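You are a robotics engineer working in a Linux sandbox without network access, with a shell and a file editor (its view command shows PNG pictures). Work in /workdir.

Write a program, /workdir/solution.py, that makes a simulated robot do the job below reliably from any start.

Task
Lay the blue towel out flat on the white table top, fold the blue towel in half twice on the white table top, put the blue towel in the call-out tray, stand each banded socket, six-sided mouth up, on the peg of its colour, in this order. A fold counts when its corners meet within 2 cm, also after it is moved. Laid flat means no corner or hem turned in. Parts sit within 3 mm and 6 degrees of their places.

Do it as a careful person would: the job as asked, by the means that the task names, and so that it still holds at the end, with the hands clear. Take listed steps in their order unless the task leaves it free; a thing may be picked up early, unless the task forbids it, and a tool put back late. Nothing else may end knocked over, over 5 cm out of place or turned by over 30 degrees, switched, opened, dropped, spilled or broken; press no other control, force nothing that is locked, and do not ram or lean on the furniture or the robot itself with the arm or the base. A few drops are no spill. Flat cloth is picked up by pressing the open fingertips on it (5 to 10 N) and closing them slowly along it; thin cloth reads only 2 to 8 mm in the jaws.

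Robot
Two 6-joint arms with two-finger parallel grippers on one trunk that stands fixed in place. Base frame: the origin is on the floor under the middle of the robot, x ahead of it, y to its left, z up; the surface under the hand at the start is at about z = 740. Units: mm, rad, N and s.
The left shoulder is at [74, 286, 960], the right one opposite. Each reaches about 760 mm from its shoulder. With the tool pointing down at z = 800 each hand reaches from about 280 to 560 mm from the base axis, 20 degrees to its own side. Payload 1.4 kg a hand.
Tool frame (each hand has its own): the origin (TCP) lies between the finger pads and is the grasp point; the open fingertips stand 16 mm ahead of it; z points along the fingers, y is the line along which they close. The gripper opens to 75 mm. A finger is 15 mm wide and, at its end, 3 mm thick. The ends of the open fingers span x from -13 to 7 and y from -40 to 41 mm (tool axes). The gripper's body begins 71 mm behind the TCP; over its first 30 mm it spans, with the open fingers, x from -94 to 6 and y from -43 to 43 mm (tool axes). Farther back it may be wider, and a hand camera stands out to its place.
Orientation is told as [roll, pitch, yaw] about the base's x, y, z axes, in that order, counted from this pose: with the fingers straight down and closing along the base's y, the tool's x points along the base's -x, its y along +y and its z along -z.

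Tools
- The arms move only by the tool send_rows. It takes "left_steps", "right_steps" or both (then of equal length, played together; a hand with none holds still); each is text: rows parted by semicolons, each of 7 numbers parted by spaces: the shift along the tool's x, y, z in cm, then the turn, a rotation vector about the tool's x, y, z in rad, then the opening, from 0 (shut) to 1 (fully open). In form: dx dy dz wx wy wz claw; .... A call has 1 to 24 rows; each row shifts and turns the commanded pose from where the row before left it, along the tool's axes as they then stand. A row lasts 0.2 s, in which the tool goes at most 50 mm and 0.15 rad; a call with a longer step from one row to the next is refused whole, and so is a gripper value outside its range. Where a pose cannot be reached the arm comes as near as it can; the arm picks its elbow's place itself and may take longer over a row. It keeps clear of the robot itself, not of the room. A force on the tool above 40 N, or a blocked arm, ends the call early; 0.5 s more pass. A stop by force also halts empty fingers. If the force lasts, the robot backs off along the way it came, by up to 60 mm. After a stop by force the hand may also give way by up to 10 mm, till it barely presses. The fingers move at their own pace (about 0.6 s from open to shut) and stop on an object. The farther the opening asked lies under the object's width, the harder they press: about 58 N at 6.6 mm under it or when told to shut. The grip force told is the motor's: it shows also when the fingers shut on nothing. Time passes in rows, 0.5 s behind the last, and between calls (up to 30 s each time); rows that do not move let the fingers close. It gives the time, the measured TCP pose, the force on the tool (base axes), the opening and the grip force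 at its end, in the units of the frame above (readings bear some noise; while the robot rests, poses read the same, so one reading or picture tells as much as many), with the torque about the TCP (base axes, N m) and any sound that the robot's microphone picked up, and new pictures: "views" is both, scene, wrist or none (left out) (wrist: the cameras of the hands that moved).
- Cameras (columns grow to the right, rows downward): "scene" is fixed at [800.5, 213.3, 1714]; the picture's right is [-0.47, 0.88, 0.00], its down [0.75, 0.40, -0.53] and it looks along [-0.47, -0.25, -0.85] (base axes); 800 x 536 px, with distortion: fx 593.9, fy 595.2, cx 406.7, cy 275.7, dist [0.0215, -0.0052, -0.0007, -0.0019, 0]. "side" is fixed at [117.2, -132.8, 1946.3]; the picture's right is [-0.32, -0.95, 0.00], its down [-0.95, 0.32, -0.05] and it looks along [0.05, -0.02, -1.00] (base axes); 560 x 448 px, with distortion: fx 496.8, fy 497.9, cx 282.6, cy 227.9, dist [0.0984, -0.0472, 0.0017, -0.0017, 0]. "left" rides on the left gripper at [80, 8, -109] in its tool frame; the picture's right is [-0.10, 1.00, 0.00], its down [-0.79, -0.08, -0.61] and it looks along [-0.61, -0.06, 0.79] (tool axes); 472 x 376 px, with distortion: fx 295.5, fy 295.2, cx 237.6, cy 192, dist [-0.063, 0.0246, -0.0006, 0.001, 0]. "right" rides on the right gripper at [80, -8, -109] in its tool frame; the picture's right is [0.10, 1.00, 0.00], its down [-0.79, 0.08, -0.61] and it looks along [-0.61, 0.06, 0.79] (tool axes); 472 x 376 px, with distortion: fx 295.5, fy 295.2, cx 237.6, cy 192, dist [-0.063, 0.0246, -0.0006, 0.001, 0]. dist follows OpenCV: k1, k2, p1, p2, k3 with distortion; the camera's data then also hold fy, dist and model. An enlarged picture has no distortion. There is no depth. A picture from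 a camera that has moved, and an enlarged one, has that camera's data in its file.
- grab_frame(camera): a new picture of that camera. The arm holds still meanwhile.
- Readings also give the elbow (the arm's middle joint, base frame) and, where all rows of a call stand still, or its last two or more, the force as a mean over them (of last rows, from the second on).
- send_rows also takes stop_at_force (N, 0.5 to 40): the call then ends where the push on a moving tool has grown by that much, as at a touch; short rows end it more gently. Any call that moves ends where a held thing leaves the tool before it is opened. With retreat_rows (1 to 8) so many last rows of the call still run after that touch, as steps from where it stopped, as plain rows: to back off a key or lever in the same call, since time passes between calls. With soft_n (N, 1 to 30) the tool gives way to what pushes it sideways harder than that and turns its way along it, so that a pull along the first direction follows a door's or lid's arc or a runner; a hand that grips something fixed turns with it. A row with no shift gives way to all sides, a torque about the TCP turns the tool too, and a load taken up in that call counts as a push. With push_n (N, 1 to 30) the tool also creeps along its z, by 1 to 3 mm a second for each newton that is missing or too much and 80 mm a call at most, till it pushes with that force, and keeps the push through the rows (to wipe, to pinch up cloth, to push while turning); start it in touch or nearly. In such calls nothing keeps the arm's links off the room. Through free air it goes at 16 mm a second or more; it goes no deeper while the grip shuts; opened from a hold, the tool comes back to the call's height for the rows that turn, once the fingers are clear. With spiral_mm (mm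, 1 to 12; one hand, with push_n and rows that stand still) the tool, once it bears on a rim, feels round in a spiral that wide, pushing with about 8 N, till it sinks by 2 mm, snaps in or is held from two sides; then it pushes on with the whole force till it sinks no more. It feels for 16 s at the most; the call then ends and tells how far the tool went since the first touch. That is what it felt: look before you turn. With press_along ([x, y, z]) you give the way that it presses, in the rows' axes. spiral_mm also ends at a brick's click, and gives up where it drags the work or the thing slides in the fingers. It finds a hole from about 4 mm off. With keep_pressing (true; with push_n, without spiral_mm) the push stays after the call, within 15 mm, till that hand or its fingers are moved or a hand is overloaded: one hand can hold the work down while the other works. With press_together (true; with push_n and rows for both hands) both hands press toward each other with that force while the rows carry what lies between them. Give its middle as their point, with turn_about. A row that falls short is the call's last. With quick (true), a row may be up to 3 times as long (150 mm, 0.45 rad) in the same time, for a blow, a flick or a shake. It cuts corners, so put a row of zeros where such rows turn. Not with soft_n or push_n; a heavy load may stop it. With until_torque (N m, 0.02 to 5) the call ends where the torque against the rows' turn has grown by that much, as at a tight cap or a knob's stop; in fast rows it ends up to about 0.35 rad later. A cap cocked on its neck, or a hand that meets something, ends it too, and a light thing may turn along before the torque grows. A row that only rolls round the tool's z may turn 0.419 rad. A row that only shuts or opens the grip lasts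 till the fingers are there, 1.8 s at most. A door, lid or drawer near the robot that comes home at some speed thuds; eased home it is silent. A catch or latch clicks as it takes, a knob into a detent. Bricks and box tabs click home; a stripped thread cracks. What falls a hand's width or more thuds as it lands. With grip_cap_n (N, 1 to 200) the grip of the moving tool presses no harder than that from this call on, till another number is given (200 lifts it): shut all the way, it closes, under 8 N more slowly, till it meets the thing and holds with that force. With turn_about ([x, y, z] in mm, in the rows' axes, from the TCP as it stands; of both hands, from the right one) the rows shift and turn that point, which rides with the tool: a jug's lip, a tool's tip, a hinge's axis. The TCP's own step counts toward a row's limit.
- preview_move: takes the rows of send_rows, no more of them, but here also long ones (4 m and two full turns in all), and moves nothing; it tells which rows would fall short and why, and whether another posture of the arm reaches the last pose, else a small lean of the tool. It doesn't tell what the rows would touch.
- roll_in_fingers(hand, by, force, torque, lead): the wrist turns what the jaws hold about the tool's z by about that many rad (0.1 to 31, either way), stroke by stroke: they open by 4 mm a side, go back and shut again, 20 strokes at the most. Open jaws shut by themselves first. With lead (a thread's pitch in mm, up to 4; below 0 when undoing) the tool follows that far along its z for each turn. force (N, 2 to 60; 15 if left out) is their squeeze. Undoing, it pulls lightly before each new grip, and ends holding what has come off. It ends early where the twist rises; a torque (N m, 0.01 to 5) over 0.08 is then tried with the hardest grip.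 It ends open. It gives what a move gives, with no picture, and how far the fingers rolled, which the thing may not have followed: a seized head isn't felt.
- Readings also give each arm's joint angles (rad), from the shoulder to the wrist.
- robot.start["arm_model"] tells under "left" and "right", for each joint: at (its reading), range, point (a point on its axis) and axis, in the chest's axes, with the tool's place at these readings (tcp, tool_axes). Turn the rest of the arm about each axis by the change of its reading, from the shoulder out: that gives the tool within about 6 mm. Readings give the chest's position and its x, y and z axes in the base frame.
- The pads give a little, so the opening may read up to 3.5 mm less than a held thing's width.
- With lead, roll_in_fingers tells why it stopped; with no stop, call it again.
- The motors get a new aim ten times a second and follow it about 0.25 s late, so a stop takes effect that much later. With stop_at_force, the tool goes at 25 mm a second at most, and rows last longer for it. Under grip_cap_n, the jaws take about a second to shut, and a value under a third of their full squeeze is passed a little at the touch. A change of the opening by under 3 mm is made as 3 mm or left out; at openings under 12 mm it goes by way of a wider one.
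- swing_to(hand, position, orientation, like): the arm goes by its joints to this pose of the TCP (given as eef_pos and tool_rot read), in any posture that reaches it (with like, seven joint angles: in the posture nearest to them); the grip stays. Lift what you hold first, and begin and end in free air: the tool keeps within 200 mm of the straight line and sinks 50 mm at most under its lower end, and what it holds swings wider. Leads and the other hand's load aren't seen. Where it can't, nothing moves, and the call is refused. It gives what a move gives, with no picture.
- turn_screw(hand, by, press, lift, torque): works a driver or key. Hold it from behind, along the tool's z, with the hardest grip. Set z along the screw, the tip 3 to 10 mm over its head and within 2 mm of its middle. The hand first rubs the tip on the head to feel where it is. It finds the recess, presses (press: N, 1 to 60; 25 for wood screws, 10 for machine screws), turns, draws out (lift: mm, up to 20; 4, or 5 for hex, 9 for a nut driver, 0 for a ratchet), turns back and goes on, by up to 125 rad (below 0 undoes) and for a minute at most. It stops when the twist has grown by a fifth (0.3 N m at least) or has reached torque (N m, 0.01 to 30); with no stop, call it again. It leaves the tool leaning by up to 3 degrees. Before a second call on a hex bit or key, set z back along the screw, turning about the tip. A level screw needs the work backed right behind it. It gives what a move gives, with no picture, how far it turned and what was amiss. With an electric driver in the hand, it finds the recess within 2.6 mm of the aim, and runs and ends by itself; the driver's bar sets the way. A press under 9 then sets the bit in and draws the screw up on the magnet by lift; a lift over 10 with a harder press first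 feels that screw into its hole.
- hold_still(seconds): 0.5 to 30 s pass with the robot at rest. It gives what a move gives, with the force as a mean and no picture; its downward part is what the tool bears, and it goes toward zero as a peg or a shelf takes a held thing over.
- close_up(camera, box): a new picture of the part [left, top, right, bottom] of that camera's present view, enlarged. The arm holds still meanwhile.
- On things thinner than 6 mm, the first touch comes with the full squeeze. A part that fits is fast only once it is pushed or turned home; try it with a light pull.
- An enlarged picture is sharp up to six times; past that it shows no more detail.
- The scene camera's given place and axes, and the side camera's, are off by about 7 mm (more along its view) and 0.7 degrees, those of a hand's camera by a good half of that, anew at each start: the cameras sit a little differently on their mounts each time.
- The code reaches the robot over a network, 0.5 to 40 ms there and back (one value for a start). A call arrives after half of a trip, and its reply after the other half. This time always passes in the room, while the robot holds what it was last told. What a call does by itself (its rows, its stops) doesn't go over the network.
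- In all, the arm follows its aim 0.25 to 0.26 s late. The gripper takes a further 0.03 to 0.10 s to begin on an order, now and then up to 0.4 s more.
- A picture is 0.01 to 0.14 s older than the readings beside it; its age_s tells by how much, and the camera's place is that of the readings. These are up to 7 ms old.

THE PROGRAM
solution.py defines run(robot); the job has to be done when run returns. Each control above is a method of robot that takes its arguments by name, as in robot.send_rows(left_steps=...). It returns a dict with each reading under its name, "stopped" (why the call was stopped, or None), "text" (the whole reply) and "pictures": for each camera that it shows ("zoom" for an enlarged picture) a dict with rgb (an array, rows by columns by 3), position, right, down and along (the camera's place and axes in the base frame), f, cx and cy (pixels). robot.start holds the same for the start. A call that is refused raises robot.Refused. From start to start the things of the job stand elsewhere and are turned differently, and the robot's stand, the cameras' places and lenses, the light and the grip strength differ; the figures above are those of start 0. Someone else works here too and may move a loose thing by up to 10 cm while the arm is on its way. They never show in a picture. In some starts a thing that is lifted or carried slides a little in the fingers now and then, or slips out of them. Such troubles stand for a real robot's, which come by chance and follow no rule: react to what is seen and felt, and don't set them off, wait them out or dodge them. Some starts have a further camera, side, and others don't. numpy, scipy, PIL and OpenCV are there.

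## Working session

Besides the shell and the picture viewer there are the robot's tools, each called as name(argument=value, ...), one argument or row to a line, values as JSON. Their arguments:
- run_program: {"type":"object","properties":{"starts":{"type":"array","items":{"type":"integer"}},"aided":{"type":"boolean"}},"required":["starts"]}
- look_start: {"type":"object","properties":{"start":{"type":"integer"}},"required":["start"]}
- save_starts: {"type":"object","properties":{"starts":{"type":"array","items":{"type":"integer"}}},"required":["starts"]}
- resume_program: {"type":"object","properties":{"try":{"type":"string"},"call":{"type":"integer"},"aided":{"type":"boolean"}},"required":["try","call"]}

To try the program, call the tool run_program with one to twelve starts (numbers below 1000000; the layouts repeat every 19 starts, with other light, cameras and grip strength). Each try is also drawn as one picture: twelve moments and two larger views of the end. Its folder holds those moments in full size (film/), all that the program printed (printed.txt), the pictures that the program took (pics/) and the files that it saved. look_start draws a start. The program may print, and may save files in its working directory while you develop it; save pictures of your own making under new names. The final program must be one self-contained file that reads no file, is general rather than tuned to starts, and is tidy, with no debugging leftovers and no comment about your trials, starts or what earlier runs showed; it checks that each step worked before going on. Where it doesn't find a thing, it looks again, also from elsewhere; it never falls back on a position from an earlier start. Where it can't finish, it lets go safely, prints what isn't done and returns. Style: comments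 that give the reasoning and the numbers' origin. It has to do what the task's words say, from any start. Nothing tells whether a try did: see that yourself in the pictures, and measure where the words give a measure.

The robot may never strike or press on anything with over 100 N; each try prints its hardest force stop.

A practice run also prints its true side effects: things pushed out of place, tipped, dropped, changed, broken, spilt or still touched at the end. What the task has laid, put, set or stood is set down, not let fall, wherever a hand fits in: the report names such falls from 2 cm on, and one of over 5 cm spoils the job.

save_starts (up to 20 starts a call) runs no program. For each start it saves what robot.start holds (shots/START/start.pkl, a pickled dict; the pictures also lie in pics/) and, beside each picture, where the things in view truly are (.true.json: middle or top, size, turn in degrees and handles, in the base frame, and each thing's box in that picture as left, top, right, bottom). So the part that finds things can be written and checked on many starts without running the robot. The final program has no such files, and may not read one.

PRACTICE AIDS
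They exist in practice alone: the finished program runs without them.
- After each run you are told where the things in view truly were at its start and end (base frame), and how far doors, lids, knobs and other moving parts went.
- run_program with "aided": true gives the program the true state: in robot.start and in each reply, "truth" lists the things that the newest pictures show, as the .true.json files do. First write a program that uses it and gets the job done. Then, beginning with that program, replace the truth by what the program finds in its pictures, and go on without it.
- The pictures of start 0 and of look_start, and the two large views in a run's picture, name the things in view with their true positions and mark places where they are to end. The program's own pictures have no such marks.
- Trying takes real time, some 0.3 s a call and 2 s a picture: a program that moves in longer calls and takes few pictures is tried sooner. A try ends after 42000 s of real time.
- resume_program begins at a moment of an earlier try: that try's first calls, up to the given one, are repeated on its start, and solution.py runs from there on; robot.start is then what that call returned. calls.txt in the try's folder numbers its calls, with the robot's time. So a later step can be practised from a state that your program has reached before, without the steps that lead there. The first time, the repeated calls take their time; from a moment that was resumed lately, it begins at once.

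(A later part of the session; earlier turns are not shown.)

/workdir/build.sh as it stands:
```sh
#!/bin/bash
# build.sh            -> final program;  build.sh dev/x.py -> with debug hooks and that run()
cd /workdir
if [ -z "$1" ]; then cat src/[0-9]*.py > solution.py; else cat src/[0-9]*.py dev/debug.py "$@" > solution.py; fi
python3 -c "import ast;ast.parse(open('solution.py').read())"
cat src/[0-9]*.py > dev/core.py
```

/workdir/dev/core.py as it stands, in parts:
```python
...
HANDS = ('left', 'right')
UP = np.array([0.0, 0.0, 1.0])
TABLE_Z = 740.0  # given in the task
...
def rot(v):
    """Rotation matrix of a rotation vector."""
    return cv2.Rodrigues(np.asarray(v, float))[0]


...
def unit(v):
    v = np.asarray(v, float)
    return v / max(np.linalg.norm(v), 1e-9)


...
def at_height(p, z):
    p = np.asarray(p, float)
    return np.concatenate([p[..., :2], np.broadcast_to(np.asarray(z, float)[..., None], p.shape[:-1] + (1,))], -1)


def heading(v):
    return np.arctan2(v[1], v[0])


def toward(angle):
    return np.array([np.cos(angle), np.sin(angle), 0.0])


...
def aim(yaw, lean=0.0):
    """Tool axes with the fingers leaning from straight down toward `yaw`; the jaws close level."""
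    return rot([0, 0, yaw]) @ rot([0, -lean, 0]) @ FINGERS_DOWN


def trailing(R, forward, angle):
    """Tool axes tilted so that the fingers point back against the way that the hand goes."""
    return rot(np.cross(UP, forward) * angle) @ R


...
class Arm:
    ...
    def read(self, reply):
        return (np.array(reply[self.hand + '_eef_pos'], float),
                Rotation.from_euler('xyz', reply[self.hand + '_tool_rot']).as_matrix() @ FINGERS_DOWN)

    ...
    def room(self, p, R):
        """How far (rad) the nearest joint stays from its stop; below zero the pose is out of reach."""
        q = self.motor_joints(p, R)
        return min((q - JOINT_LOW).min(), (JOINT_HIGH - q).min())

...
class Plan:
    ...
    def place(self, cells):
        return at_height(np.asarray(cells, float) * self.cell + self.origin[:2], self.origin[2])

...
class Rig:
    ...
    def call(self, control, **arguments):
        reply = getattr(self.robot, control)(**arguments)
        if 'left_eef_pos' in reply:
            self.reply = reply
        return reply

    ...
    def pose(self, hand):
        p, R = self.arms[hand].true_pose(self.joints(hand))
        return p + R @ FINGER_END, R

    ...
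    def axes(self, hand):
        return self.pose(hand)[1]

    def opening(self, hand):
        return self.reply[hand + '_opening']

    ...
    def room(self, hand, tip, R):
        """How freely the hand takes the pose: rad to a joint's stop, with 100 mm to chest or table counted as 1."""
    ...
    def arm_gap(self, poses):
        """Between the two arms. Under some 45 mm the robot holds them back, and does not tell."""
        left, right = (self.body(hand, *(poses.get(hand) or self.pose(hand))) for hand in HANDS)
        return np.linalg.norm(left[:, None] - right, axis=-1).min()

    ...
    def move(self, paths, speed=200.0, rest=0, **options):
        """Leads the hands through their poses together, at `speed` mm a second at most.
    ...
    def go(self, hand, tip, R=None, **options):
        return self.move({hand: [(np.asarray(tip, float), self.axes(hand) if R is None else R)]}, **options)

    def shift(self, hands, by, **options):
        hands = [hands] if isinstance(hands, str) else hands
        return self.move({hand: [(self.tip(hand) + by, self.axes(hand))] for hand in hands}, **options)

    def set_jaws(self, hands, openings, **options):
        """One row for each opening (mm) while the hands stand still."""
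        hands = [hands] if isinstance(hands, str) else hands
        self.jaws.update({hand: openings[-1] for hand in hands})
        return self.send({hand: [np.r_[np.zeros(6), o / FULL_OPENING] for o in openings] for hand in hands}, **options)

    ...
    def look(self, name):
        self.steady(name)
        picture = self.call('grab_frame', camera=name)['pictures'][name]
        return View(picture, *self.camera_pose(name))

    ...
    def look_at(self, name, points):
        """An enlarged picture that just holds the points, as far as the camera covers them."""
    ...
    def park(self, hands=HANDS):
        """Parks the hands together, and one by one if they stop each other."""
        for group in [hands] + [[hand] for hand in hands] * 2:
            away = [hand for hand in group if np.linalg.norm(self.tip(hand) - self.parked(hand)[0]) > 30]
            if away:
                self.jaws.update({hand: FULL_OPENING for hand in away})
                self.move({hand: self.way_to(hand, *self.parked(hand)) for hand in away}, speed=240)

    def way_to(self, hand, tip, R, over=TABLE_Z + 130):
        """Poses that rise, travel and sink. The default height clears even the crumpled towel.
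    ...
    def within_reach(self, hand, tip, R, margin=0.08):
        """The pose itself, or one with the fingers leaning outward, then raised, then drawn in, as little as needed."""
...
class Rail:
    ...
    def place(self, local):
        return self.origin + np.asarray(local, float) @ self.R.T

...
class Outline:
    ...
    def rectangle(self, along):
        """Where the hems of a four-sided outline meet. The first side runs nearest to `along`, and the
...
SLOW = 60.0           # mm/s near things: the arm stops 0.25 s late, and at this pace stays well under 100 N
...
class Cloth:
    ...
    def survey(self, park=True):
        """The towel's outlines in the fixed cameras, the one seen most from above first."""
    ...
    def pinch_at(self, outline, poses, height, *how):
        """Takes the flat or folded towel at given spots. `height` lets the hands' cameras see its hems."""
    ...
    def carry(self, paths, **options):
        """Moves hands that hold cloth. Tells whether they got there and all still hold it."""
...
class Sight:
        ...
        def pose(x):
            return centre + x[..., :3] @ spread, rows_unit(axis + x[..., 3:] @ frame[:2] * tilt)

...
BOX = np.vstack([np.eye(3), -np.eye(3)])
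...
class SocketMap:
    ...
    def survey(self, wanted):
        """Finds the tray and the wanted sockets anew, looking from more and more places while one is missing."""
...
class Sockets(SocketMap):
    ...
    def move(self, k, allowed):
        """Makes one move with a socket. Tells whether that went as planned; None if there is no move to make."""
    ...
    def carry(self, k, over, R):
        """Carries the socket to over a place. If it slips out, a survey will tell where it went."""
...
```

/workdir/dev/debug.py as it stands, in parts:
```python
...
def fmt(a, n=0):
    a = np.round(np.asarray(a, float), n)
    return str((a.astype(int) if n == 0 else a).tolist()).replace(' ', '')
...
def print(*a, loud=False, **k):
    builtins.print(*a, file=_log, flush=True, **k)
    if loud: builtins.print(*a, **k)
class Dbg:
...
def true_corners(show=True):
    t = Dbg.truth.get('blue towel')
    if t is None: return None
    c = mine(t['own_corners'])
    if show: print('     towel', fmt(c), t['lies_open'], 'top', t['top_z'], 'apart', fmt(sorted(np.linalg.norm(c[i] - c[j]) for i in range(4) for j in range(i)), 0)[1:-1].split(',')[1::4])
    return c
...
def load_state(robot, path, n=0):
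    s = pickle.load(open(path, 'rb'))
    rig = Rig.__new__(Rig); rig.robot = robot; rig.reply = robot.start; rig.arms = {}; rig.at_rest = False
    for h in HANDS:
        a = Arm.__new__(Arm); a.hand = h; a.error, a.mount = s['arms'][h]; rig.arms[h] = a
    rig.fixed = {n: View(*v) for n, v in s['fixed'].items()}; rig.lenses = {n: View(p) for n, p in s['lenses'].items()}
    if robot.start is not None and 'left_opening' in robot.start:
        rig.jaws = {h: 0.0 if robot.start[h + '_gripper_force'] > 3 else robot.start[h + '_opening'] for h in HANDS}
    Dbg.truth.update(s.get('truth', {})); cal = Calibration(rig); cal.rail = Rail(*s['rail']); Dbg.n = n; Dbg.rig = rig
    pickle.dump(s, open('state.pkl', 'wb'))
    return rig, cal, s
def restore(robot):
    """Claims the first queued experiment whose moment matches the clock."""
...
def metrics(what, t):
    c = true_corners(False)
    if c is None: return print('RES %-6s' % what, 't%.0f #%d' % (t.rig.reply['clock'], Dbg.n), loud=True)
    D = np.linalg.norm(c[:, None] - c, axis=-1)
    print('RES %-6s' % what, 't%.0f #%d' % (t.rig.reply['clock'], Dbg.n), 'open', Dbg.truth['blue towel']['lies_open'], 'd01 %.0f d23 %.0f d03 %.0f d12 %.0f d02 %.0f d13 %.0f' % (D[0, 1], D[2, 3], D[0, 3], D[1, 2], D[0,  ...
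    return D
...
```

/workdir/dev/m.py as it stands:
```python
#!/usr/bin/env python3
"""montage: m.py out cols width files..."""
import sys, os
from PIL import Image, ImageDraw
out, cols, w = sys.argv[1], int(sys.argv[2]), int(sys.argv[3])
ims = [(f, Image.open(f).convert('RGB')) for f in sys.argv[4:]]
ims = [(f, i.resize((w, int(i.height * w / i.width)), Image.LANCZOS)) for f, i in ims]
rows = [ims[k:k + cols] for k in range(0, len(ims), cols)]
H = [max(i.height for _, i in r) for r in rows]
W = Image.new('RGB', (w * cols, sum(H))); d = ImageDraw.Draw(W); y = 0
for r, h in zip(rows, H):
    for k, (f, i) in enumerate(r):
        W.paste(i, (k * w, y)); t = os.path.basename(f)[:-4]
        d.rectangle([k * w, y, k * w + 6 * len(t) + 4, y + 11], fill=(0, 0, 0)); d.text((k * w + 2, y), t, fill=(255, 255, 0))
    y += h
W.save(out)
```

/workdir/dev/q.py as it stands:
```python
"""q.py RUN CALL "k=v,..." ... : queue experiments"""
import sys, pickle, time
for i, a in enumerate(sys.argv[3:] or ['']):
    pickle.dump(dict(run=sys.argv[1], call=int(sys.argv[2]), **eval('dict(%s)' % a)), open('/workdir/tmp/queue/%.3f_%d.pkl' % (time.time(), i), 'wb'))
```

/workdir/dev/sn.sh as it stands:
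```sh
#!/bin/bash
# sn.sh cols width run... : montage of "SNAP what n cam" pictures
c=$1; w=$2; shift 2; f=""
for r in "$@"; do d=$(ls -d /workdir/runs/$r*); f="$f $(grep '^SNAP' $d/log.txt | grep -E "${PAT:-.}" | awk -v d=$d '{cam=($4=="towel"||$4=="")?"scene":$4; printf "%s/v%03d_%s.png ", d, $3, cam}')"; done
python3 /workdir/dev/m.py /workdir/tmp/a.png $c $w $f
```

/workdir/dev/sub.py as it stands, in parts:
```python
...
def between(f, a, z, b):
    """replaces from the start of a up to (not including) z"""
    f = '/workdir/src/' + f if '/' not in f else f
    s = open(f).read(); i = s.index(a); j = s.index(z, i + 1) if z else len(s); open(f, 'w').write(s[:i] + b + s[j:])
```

View /workdir/tmp/a.png

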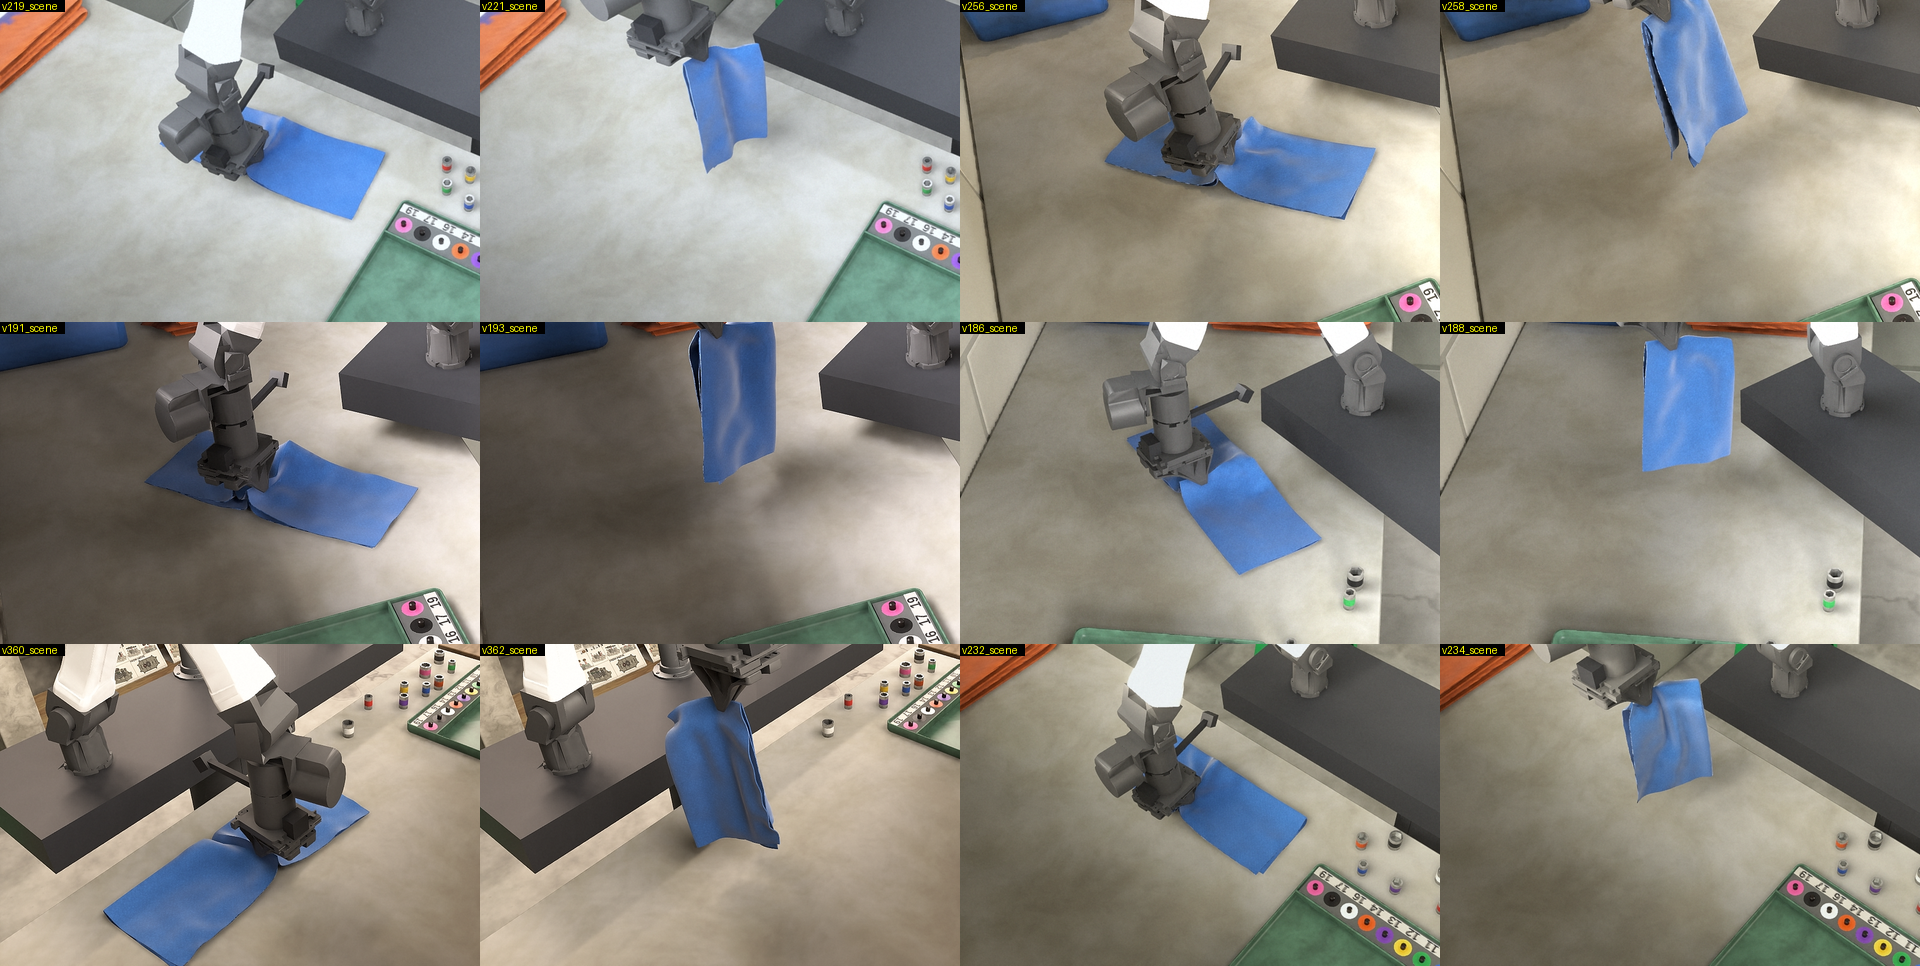

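```bash
cd /workdir; cat > dev/p34.py <<'E'
def zsnap(t, what, c, r=110, cams=('scene',)):
    for name in cams: t.rig.look_at(name, c + r * BOX); print('SNAP', what, Dbg.n, name)
def rel(O, *axes):
    c = true_corners(False) - O; return fmt(np.stack([c @ a for a in axes], 1))
@guarded
def run(robot):
    rig, shop, q = restore(robot); t = Cloth(shop); lane = shop.lane
    rig.call('hold_still', seconds=0.5); t.middle = lane.place(120, 216)
    ol = t.survey()[0]; box = ol.rectangle(lane.side)
    out = np.cross(UP, unit(box[1] + box[2] - box[0] - box[3])); edge = q.get('edge', 24)
    spot = (box[2] + box[3]) / 2 - edge * out
    ok = t.pinch_at(ol, {'right': (spot, aim(heading(out)))}, 180, q.get('o', 56.0), q.get('f', 15.0))
    print('pinched', ok, 'o%.1f' % rig.opening('right'), loud=True)
    t.carry({'right': [(at_height(rig.tip('right'), 1000), rig.axes('right'))]}, speed=100)
    S = at_height(lane.place(150, 60), 1095); vh = q.get('vh', -1.45); v = toward(vh); n = np.cross(UP, v)
    t.carry({'right': [rig.within_reach('right', S, aim(vh + np.pi))]}, speed=120, rest=4); S = rig.tip('right')
    zsnap(t, 'hang', S - 100 * UP + 50 * v, 120); print('hang', fmt(S), rel(S, v, n, UP), loud=True)
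    R = aim(vh, 1.57); deep = q.get('deep', 45); top = S + (deep - edge) * v - q.get('h', 70) * UP
    print('room %.2f gap %.0f' % (rig.room('left', top, R), rig.arm_gap({'left': (top, R)})), loud=True)
    rig.move({'left': rig.way_to('left', top - 110 * v, R)}, speed=240, rest=1); rig.look('left'); print('SNAP before', Dbg.n, 'left')
    rig.go('left', top, R, speed=100, rest=1); rig.go('left', top, R); print('at', fmt(rig.tip('left') - top))
    rig.set_jaws('left', [50, 30, q.get('gap', 12)] + [q.get('gap', 12)] * 2)
    zsnap(t, 'slot', S - 100 * UP + 50 * v, 120); print('slot', 'o%.1f' % rig.opening('left'), rel(S, v, n, UP), loud=True)
    low = at_height(top, S[2] - q.get('low', 172))
    rig.go('left', low, R, speed=q.get('v', 60), rest=1); print('slid', 'o%.1f' % rig.opening('left'), rel(S, v, n, UP), loud=True)
    rig.set_jaws('left', [0, 0, 0]); zsnap(t, 'clamped', S - 100 * UP + 50 * v, 120); rig.look('left'); print('SNAP clamped', Dbg.n, 'left')
    print('clamped', 'o%.1f' % rig.opening('left'), rel(S, v, n, UP), loud=True)
    # drawbridge
    fwd = n * q.get('fwd', 1); L, Rr = rig.pose('left'), rig.pose('right'); d = L[0] - Rr[0]; length = -d[2]; aside = d @ v
    P = at_height(lane.place(60, 50), 746) if q.get('fwd', 1) > 0 else at_height(lane.place(240, 50), 746)
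    paths = {'left': [], 'right': []}
    for a, z, tilt in ((0.5, 150, 0.1), (0.9, 70, 0.35), (1.2, 22, 0.5), (1.42, 3, 0.55), (1.53, 2, 0.55)):
        Q_ = rot(np.cross(UP, fwd) * a); u = Q_ @ UP
        tip = P + z * UP; paths['left'].append((tip, rot(np.cross(UP, v) * tilt) @ rot(np.cross(UP, fwd) * min(a * 1.15, 1.57)) @ R))
        paths['right'].append((tip + u * length - aside * v, trailing(aim(vh + np.pi), fwd, min(a, q.get('trail', 0.3)))))
    print('rooms', [fmt([rig.room(h, *p) for p in paths[h]], 2) for h in HANDS], fmt([rig.arm_gap({h: paths[h][k] for h in HANDS}) for k in range(5)]), loud=True)
    t.carry({h: p[:3] for h, p in paths.items()}, speed=100); zsnap(t, 'bridge', P + 100 * fwd + 50 * v + 30 * UP, 130)
    t.carry({h: p[3:] for h, p in paths.items()}, speed=60); zsnap(t, 'down', P + 100 * fwd + 50 * v + 30 * UP, 130); print('down', rel(P, v, fwd, UP), loud=True)
    rig.jaws['right'] = 30; rig.shift('right', 13 * fwd, speed=SLOW, rest=2); rig.shift('right', 60 * UP)
    rig.jaws['left'] = 14; rig.shift('left', 5 * rig.axes('left')[:, 1] * np.sign(rig.axes('left')[2, 1]), rest=2); rig.shift('left', -70 * v + 6 * UP, speed=SLOW); rig.shift('left', 80 * UP)
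    rig.park(); zsnap(t, 'end', P + 90 * fwd + 30 * v, 110); print('end', rel(P, v, fwd, UP), loud=True); metrics('fold2', t)
E
grep -n "^BOX" src/*.py; ./build.sh dev/p34.py; python3 dev/q.py 065_start7 175 "edge=24"
```

```text
src/72_sockets.py:12:BOX = np.vstack([np.eye(3), -np.eye(3)])
```

resume_program(
  try="065_start7",
  call=175,
  aided=true,
)

```text
start 7: the program ran to its end; ended at 368 s after 16 calls; force stops 0; side effects: blue towel is still touched; picture: runs/067_start7/film.png
truly, at the start (base frame, mm): blue towel middle [397.0, -260.0, 768.0], its own corners [[517.0, -193.0, 741.0], [432.0, -250.0, 741.0], [251.0, -316.0, 741.0], [350.0, -186.0, 741.0]], 20% lying open; white table top top [304.0, -474.0, 740.0], turned 45.0 degrees; call-out tray top [678.0, -70.0, 744.0], turned -135.0 degrees; red banded socket middle [430.0, 8.0, 755.0], turned -157.0 degrees; blue banded socket middle [424.0, -40.0, 755.0], turned -175.0 degrees; green banded socket middle [297.0, -60.0, 755.0], turned 97.0 degrees; yellow banded socket middle [515.0, 65.0, 755.0], turned 95.0 degrees; purple banded socket middle [566.0, 163.0, 755.0], turned -68.0 degrees; orange banded socket middle [576.0, 218.0, 755.0], turned 37.0 degrees; white banded socket middle [487.0, 116.0, 755.0], turned -174.0 degrees; black banded socket middle [262.0, -85.0, 755.0], turned -33.0 degrees; pink banded socket middle [656.0, 210.0, 755.0], turned -67.0 degrees
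truly, at the end (base frame, mm): blue towel middle [336.0, -273.0, 998.0], its own corners [[345.0, -205.0, 896.0], [349.0, -205.0, 908.0], [331.0, -202.0, 893.0], [336.0, -212.0, 892.0]], 6% lying open; white table top top [304.0, -474.0, 740.0], turned 45.0 degrees; call-out tray top [678.0, -70.0, 744.0], turned -135.0 degrees; red banded socket middle [430.0, 8.0, 755.0], turned -157.0 degrees; blue banded socket middle [424.0, -40.0, 755.0], turned -175.0 degrees; green banded socket middle [297.0, -60.0, 755.0], turned 97.0 degrees; yellow banded socket middle [515.0, 65.0, 755.0], turned 95.0 degrees; purple banded socket middle [566.0, 163.0, 755.0], turned -68.0 degrees; orange banded socket middle [576.0, 218.0, 755.0], turned 37.0 degrees; white banded socket middle [487.0, 116.0, 755.0], turned -174.0 degrees; black banded socket middle [262.0, -85.0, 755.0], turned -33.0 degrees; pink banded socket middle [656.0, 210.0, 755.0], turned -67.0 degrees
EXP {'run': '065_start7', 'call': 175, 'edge': 24}
pinched True o3.2
hang [339,-245,1094] [[-39,15,-198],[-39,19,-186],[-44,1,-201],[-33,5,-202]]
room 0.80 gap 55
```

```bash
cd /workdir; dev/sn.sh 4 480 067
```

```text
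(no output)
```

View /workdir/tmp/a.png

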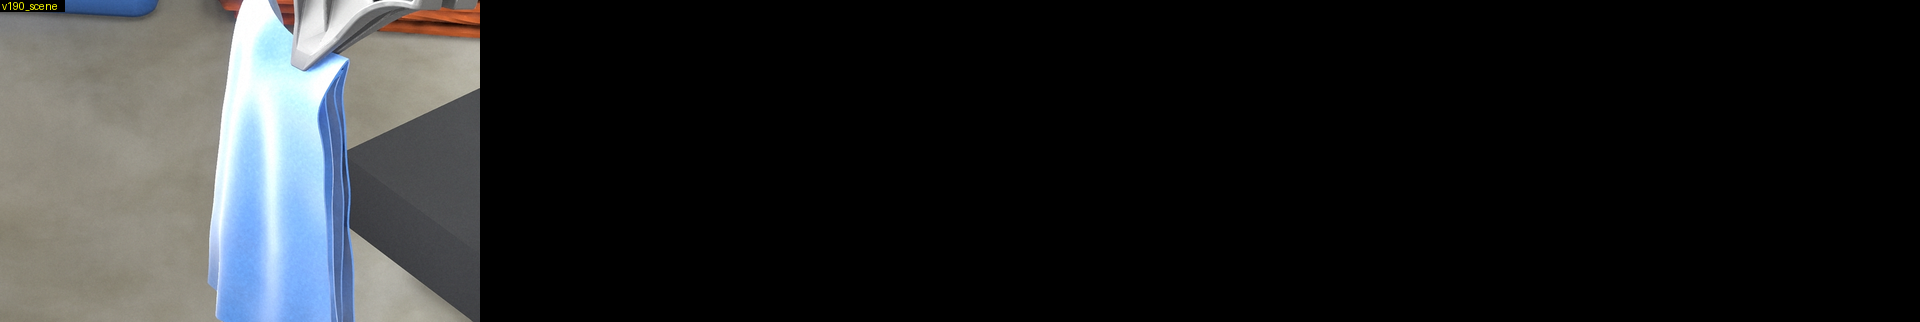

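```bash
cd /workdir; sed -i "s/else robot.start\[h + '_opening'\] for h in HANDS/else min(75.0, robot.start[h + '_opening']) for h in HANDS/" dev/debug.py; ./build.sh dev/p34.py; python3 dev/q.py 065_start7 175 "edge=24"
```

```text
(no output)
```

resume_program(
  try="065_start7",
  call=175,
  aided=true,
)

```text
start 7: the program ran to its end; ended at 401 s after 41 calls; force stops 0; side effects: none; picture: runs/068_start7/film.png
truly, at the start (base frame, mm): blue towel middle [397.0, -260.0, 768.0], its own corners [[517.0, -193.0, 741.0], [432.0, -250.0, 741.0], [251.0, -316.0, 741.0], [350.0, -186.0, 741.0]], 20% lying open; white table top top [304.0, -474.0, 740.0], turned 45.0 degrees; call-out tray top [678.0, -70.0, 744.0], turned -135.0 degrees; red banded socket middle [430.0, 8.0, 755.0], turned -157.0 degrees; blue banded socket middle [424.0, -40.0, 755.0], turned -175.0 degrees; green banded socket middle [297.0, -60.0, 755.0], turned 97.0 degrees; yellow banded socket middle [515.0, 65.0, 755.0], turned 95.0 degrees; purple banded socket middle [566.0, 163.0, 755.0], turned -68.0 degrees; orange banded socket middle [576.0, 218.0, 755.0], turned 37.0 degrees; white banded socket middle [487.0, 116.0, 755.0], turned -174.0 degrees; black banded socket middle [262.0, -85.0, 755.0], turned -33.0 degrees; pink banded socket middle [656.0, 210.0, 755.0], turned -67.0 degrees
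truly, at the end (base frame, mm): blue towel middle [262.0, -221.0, 757.0], its own corners [[266.0, -151.0, 743.0], [264.0, -151.0, 741.0], [275.0, -164.0, 753.0], [265.0, -161.0, 750.0]], 16% lying open; white table top top [304.0, -474.0, 740.0], turned 45.0 degrees; call-out tray top [678.0, -70.0, 744.0], turned -135.0 degrees; red banded socket middle [430.0, 8.0, 755.0], turned -157.0 degrees; blue banded socket middle [424.0, -40.0, 755.0], turned -175.0 degrees; green banded socket middle [297.0, -60.0, 755.0], turned 97.0 degrees; yellow banded socket middle [515.0, 65.0, 755.0], turned 95.0 degrees; purple banded socket middle [566.0, 163.0, 755.0], turned -68.0 degrees; orange banded socket middle [576.0, 218.0, 755.0], turned 37.0 degrees; white banded socket middle [487.0, 116.0, 755.0], turned -174.0 degrees; black banded socket middle [262.0, -85.0, 755.0], turned -33.0 degrees; pink banded socket middle [656.0, 210.0, 755.0], turned -67.0 degrees; folded orange t-shirt middle [-190.0, -785.0, 769.0], turned -134.0 degrees; folded orange t-shirt middle [-174.0, -793.0, 749.0], turned -136.0 degrees
EXP {'run': '065_start7', 'call': 175, 'edge': 24}
pinched True o2.9
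hang [339,-247,1095] [[-33,13,-200],[-32,17,-189],[-49,-7,-200],[-30,-2,-203]]
room 0.81 gap 55
slot o11.6 [[-35,-1,-200],[-39,3,-186],[-50,-5,-200],[-32,-5,-202]]
slid o11.6 [[-34,-1,-201],[-36,6,-189],[-49,-5,-201],[-31,-4,-203]]
clamped o3.8 [[-33,-1,-202],[-35,1,-190],[-48,-13,-199],[-31,-5,-203]]
rooms ['[0.0,0.0,0.0,0.0,0.0]', '[-0.49,-0.07,0.18,0.32,0.36]'] [106,86,78,68,66]
down [[-58,-18,150],[-60,-10,158],[-73,-24,159],[-56,-19,149]]
end [[-72,28,-3],[-73,26,-5],[-58,36,7],[-63,26,4]]
RES fold2  t401 #216 open 0.16 d01 3 d23 11 d03 12 d12 21 d02 19 d13 13
```

```bash
cd /workdir; dev/sn.sh 4 480 068
```

```text
(no output)
```

View /workdir/tmp/a.png

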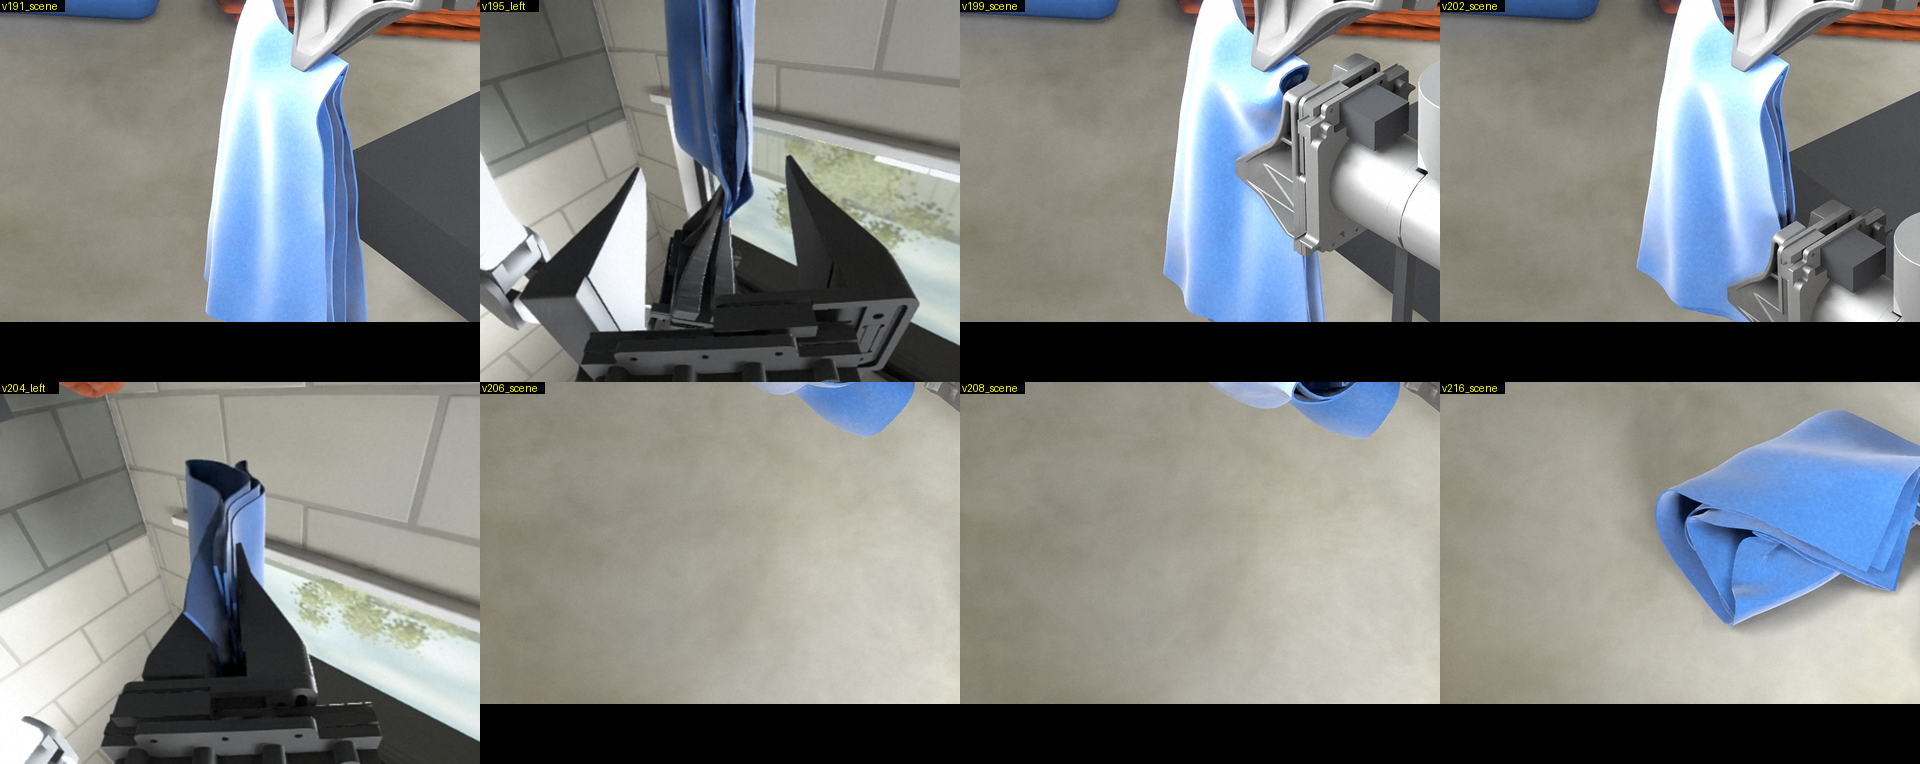

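```bash
cd /workdir
cd dev; python3 - <<'E'
from sub import *
between('/workdir/dev/p34.py', "    # drawbridge", "    rig.jaws['right'] = 30", '''    # drawbridge
    L, Rr = rig.pose('left'), rig.pose('right'); d = L[0] - Rr[0]; length = -d[2]; aside = d @ v
    vh = q.get('vh2', -1.15); v = toward(vh); fwd = np.cross(UP, v); R = aim(vh, 1.57)
    P = at_height(np.array(q.get('P', (350, -335, 0)), float), 746)
    paths = {'left': [], 'right': []}
    for a, z, tilt in ((0.35, 110, 0.1), (0.7, 60, 0.35), (1.0, 22, 0.5), (1.3, 4, 0.55), (1.5, 2, 0.55)):
        u = rot(np.cross(UP, fwd) * a) @ UP
        tip = P + z * UP; paths['left'].append((tip, rot(np.cross(v, UP) * -tilt) @ rot(np.cross(UP, fwd) * min(a * 1.5, 1.57)) @ R))
        tip = tip + u * length - aside * v
        paths['right'].append(next(((tip, R_) for R_ in (trailing(aim(vh + np.pi - 0.15 * (a < 1)), fwd, tr) for tr in np.arange(min(a, q.get('trail', 0.4)), -0.6, -0.1)) if rig.room('right', tip, R_) > 0.04), (tip, aim(vh + np.pi - 0.3))))
    print('rooms', [fmt([rig.room(h, *p) for p in paths[h]], 2) for h in HANDS], fmt([rig.arm_gap({h: paths[h][k] for h in HANDS}) for k in range(5)]), fmt([p[1][2, 2] for p in paths['left']], 2), loud=True)
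    t.carry({h: p[:3] for h, p in paths.items()}, speed=100); zsnap(t, 'bridge', P + 100 * fwd + 50 * v + 30 * UP, 150)
    t.carry({h: p[3:] for h, p in paths.items()}, speed=60); zsnap(t, 'down', P + 100 * fwd + 50 * v + 30 * UP, 150); print('down', rel(P, v, fwd, UP), loud=True)
''')
E
cd ..; sed -n '/# drawbridge/,$p' dev/p34.py | tail -5 | cut -c1-120; cat dev/sub.py; cat > dev/t40.py <<'E'
import sys, pickle; sys.argv=['']
import core as C, numpy as np
from core import *
class Bot: start=None
src=open('/workdir/dev/debug.py').read()
ns=dict(vars(C)); ns['__name__']='offline'; exec(src, ns)
import os; os.chdir('/workdir/tmp')
rig, cal, s = ns['load_state'](Bot, '/workdir/runs/065_start7/state.pkl')
rig.ground=lambda p: TABLE_Z
length, aside = 172, 21
for P0,vh in (((350,-335),-1.15),((360,-300),-1.15),((380,-300),-1.25)):
    v = toward(vh); fwd = np.cross(UP, v); R = aim(vh, 1.57); P=np.array([*P0,746.])
    out=[]
    for a, z, tilt in ((0.35, 110, 0.1), (0.7, 60, 0.35), (1.0, 22, 0.5), (1.3, 4, 0.55), (1.5, 2, 0.55)):
        u = rot(np.cross(UP, fwd) * a) @ UP
        L=(P + z * UP, rot(np.cross(v, UP) * -tilt) @ rot(np.cross(UP, fwd) * min(a * 1.5, 1.57)) @ R)
        tip = L[0] + u * length - aside * v
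        tr=next((tr for tr in np.arange(min(a,.4), -0.6, -0.1) if rig.room('right', tip, trailing(aim(vh + np.pi - 0.15 * (a < 1)), fwd, tr)) > 0.04), None)
        Rr=(tip, trailing(aim(vh + np.pi- 0.15 * (a < 1)), fwd, tr or 0))
        out.append('L%.2f z%.2f tr%s gap%.0f'%(rig.room('left',*L), L[1][2,2], tr and round(tr,1), rig.arm_gap(dict(left=L,right=Rr))))
    print(P0,vh,out)
E
cd dev; python3 t40.py
```

```text
    t.carry({h: p[:3] for h, p in paths.items()}, speed=100); zsnap(t, 'bridge', P + 100 * fwd + 50 * v + 30 * UP, 150)
    t.carry({h: p[3:] for h, p in paths.items()}, speed=60); zsnap(t, 'down', P + 100 * fwd + 50 * v + 30 * UP, 150); pr
    rig.jaws['right'] = 30; rig.shift('right', 13 * fwd, speed=SLOW, rest=2); rig.shift('right', 60 * UP)
    rig.jaws['left'] = 14; rig.shift('left', 5 * rig.axes('left')[:, 1] * np.sign(rig.axes('left')[2, 1]), rest=2); rig.
    rig.park(); zsnap(t, 'end', P + 90 * fwd + 30 * v, 110); print('end', rel(P, v, fwd, UP), loud=True); metrics('fold2
def sub(f, a, b, n=1):
    f = '/workdir/src/' + f if '/' not in f else f
    s = open(f).read(); assert s.count(a) >= 1, (f, a[:60]); open(f, 'w').write(s.replace(a, b, n))
def between(f, a, z, b):
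    """replaces from the start of a up to (not including) z"""
    f = '/workdir/src/' + f if '/' not in f else f
    s = open(f).read(); i = s.index(a); j = s.index(z, i + 1) if z else len(s); open(f, 'w').write(s[:i] + b + s[j:])Traceback (most recent call last):
  File "/workdir/dev/t40.py", line 8, in <module>
    rig, cal, s = ns['load_state'](Bot, '/workdir/runs/065_start7/state.pkl')
                  ~~~~~~~~~~~~~~~~^^^^^^^^^^^^^^^^^^^^^^^^^^^^^^^^^^^^^^^^^^^
  File "<string>", line 62, in load_state
  File "<string>", line 48, in _dci
AttributeError: 'NoneType' object has no attribute 'get'
```

```bash
cd /workdir; ls; wc -l src/*.py dev/p34.py dev/debug.py; cat dev/p34.py
```

```text
build.sh
dev
pics
runs
shots
solution.py
src
start0
tmp
   152 src/10_geometry.py
    80 src/20_view.py
   258 src/30_rig.py
   268 src/40_rail.py
    78 src/45_table.py
   179 src/50_outline.py
   203 src/60_towel.py
   260 src/62_lay.py
   215 src/64_fold.py
   203 src/70_sight.py
   304 src/72_sockets.py
   226 src/74_handle.py
    98 src/80_job.py
    43 dev/p34.py
   120 dev/debug.py
  2687 total
def zsnap(t, what, c, r=110, cams=('scene',)):
    for name in cams: t.rig.look_at(name, c + r * BOX); print('SNAP', what, Dbg.n, name)
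def rel(O, *axes):
    c = true_corners(False) - O; return fmt(np.stack([c @ a for a in axes], 1))
@guarded
def run(robot):
    rig, shop, q = restore(robot); t = Cloth(shop); lane = shop.lane
    rig.call('hold_still', seconds=0.5); t.middle = lane.place(120, 216)
    ol = t.survey()[0]; box = ol.rectangle(lane.side)
    out = np.cross(UP, unit(box[1] + box[2] - box[0] - box[3])); edge = q.get('edge', 24)
    spot = (box[2] + box[3]) / 2 - edge * out
    ok = t.pinch_at(ol, {'right': (spot, aim(heading(out)))}, 180, q.get('o', 56.0), q.get('f', 15.0))
    print('pinched', ok, 'o%.1f' % rig.opening('right'), loud=True)
    t.carry({'right': [(at_height(rig.tip('right'), 1000), rig.axes('right'))]}, speed=100)
    S = at_height(lane.place(150, 60), 1095); vh = q.get('vh', -1.45); v = toward(vh); n = np.cross(UP, v)
    t.carry({'right': [rig.within_reach('right', S, aim(vh + np.pi))]}, speed=120, rest=4); S = rig.tip('right')
    zsnap(t, 'hang', S - 100 * UP + 50 * v, 120); print('hang', fmt(S), rel(S, v, n, UP), loud=True)
    R = aim(vh, 1.57); deep = q.get('deep', 45); top = S + (deep - edge) * v - q.get('h', 70) * UP
    print('room %.2f gap %.0f' % (rig.room('left', top, R), rig.arm_gap({'left': (top, R)})), loud=True)
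    rig.move({'left': rig.way_to('left', top - 110 * v, R)}, speed=240, rest=1); rig.look('left'); print('SNAP before', Dbg.n, 'left')
    rig.go('left', top, R, speed=100, rest=1); rig.go('left', top, R); print('at', fmt(rig.tip('left') - top))
    rig.set_jaws('left', [50, 30, q.get('gap', 12)] + [q.get('gap', 12)] * 2)
    zsnap(t, 'slot', S - 100 * UP + 50 * v, 120); print('slot', 'o%.1f' % rig.opening('left'), rel(S, v, n, UP), loud=True)
    low = at_height(top, S[2] - q.get('low', 172))
    rig.go('left', low, R, speed=q.get('v', 60), rest=1); print('slid', 'o%.1f' % rig.opening('left'), rel(S, v, n, UP), loud=True)
    rig.set_jaws('left', [0, 0, 0]); zsnap(t, 'clamped', S - 100 * UP + 50 * v, 120); rig.look('left'); print('SNAP clamped', Dbg.n, 'left')
    print('clamped', 'o%.1f' % rig.opening('left'), rel(S, v, n, UP), loud=True)
    # drawbridge
    L, Rr = rig.pose('left'), rig.pose('right'); d = L[0] - Rr[0]; length = -d[2]; aside = d @ v
    vh = q.get('vh2', -1.15); v = toward(vh); fwd = np.cross(UP, v); R = aim(vh, 1.57)
    P = at_height(np.array(q.get('P', (350, -335, 0)), float), 746)
    paths = {'left': [], 'right': []}
    for a, z, tilt in ((0.35, 110, 0.1), (0.7, 60, 0.35), (1.0, 22, 0.5), (1.3, 4, 0.55), (1.5, 2, 0.55)):
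        u = rot(np.cross(UP, fwd) * a) @ UP
        tip = P + z * UP; paths['left'].append((tip, rot(np.cross(v, UP) * -tilt) @ rot(np.cross(UP, fwd) * min(a * 1.5, 1.57)) @ R))
        tip = tip + u * length - aside * v
        paths['right'].append(next(((tip, R_) for R_ in (trailing(aim(vh + np.pi - 0.15 * (a < 1)), fwd, tr) for tr in np.arange(min(a, q.get('trail', 0.4)), -0.6, -0.1)) if rig.room('right', tip, R_) > 0.04), (tip, aim(vh + np.pi - 0.3))))
    print('rooms', [fmt([rig.room(h, *p) for p in paths[h]], 2) for h in HANDS], fmt([rig.arm_gap({h: paths[h][k] for h in HANDS}) for k in range(5)]), fmt([p[1][2, 2] for p in paths['left']], 2), loud=True)
    t.carry({h: p[:3] for h, p in paths.items()}, speed=100); zsnap(t, 'bridge', P + 100 * fwd + 50 * v + 30 * UP, 150)
    t.carry({h: p[3:] for h, p in paths.items()}, speed=60); zsnap(t, 'down', P + 100 * fwd + 50 * v + 30 * UP, 150); print('down', rel(P, v, fwd, UP), loud=True)
    rig.jaws['right'] = 30; rig.shift('right', 13 * fwd, speed=SLOW, rest=2); rig.shift('right', 60 * UP)
    rig.jaws['left'] = 14; rig.shift('left', 5 * rig.axes('left')[:, 1] * np.sign(rig.axes('left')[2, 1]), rest=2); rig.shift('left', -70 * v + 6 * UP, speed=SLOW); rig.shift('left', 80 * UP)
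    rig.park(); zsnap(t, 'end', P + 90 * fwd + 30 * v, 110); print('end', rel(P, v, fwd, UP), loud=True); metrics('fold2', t)
```

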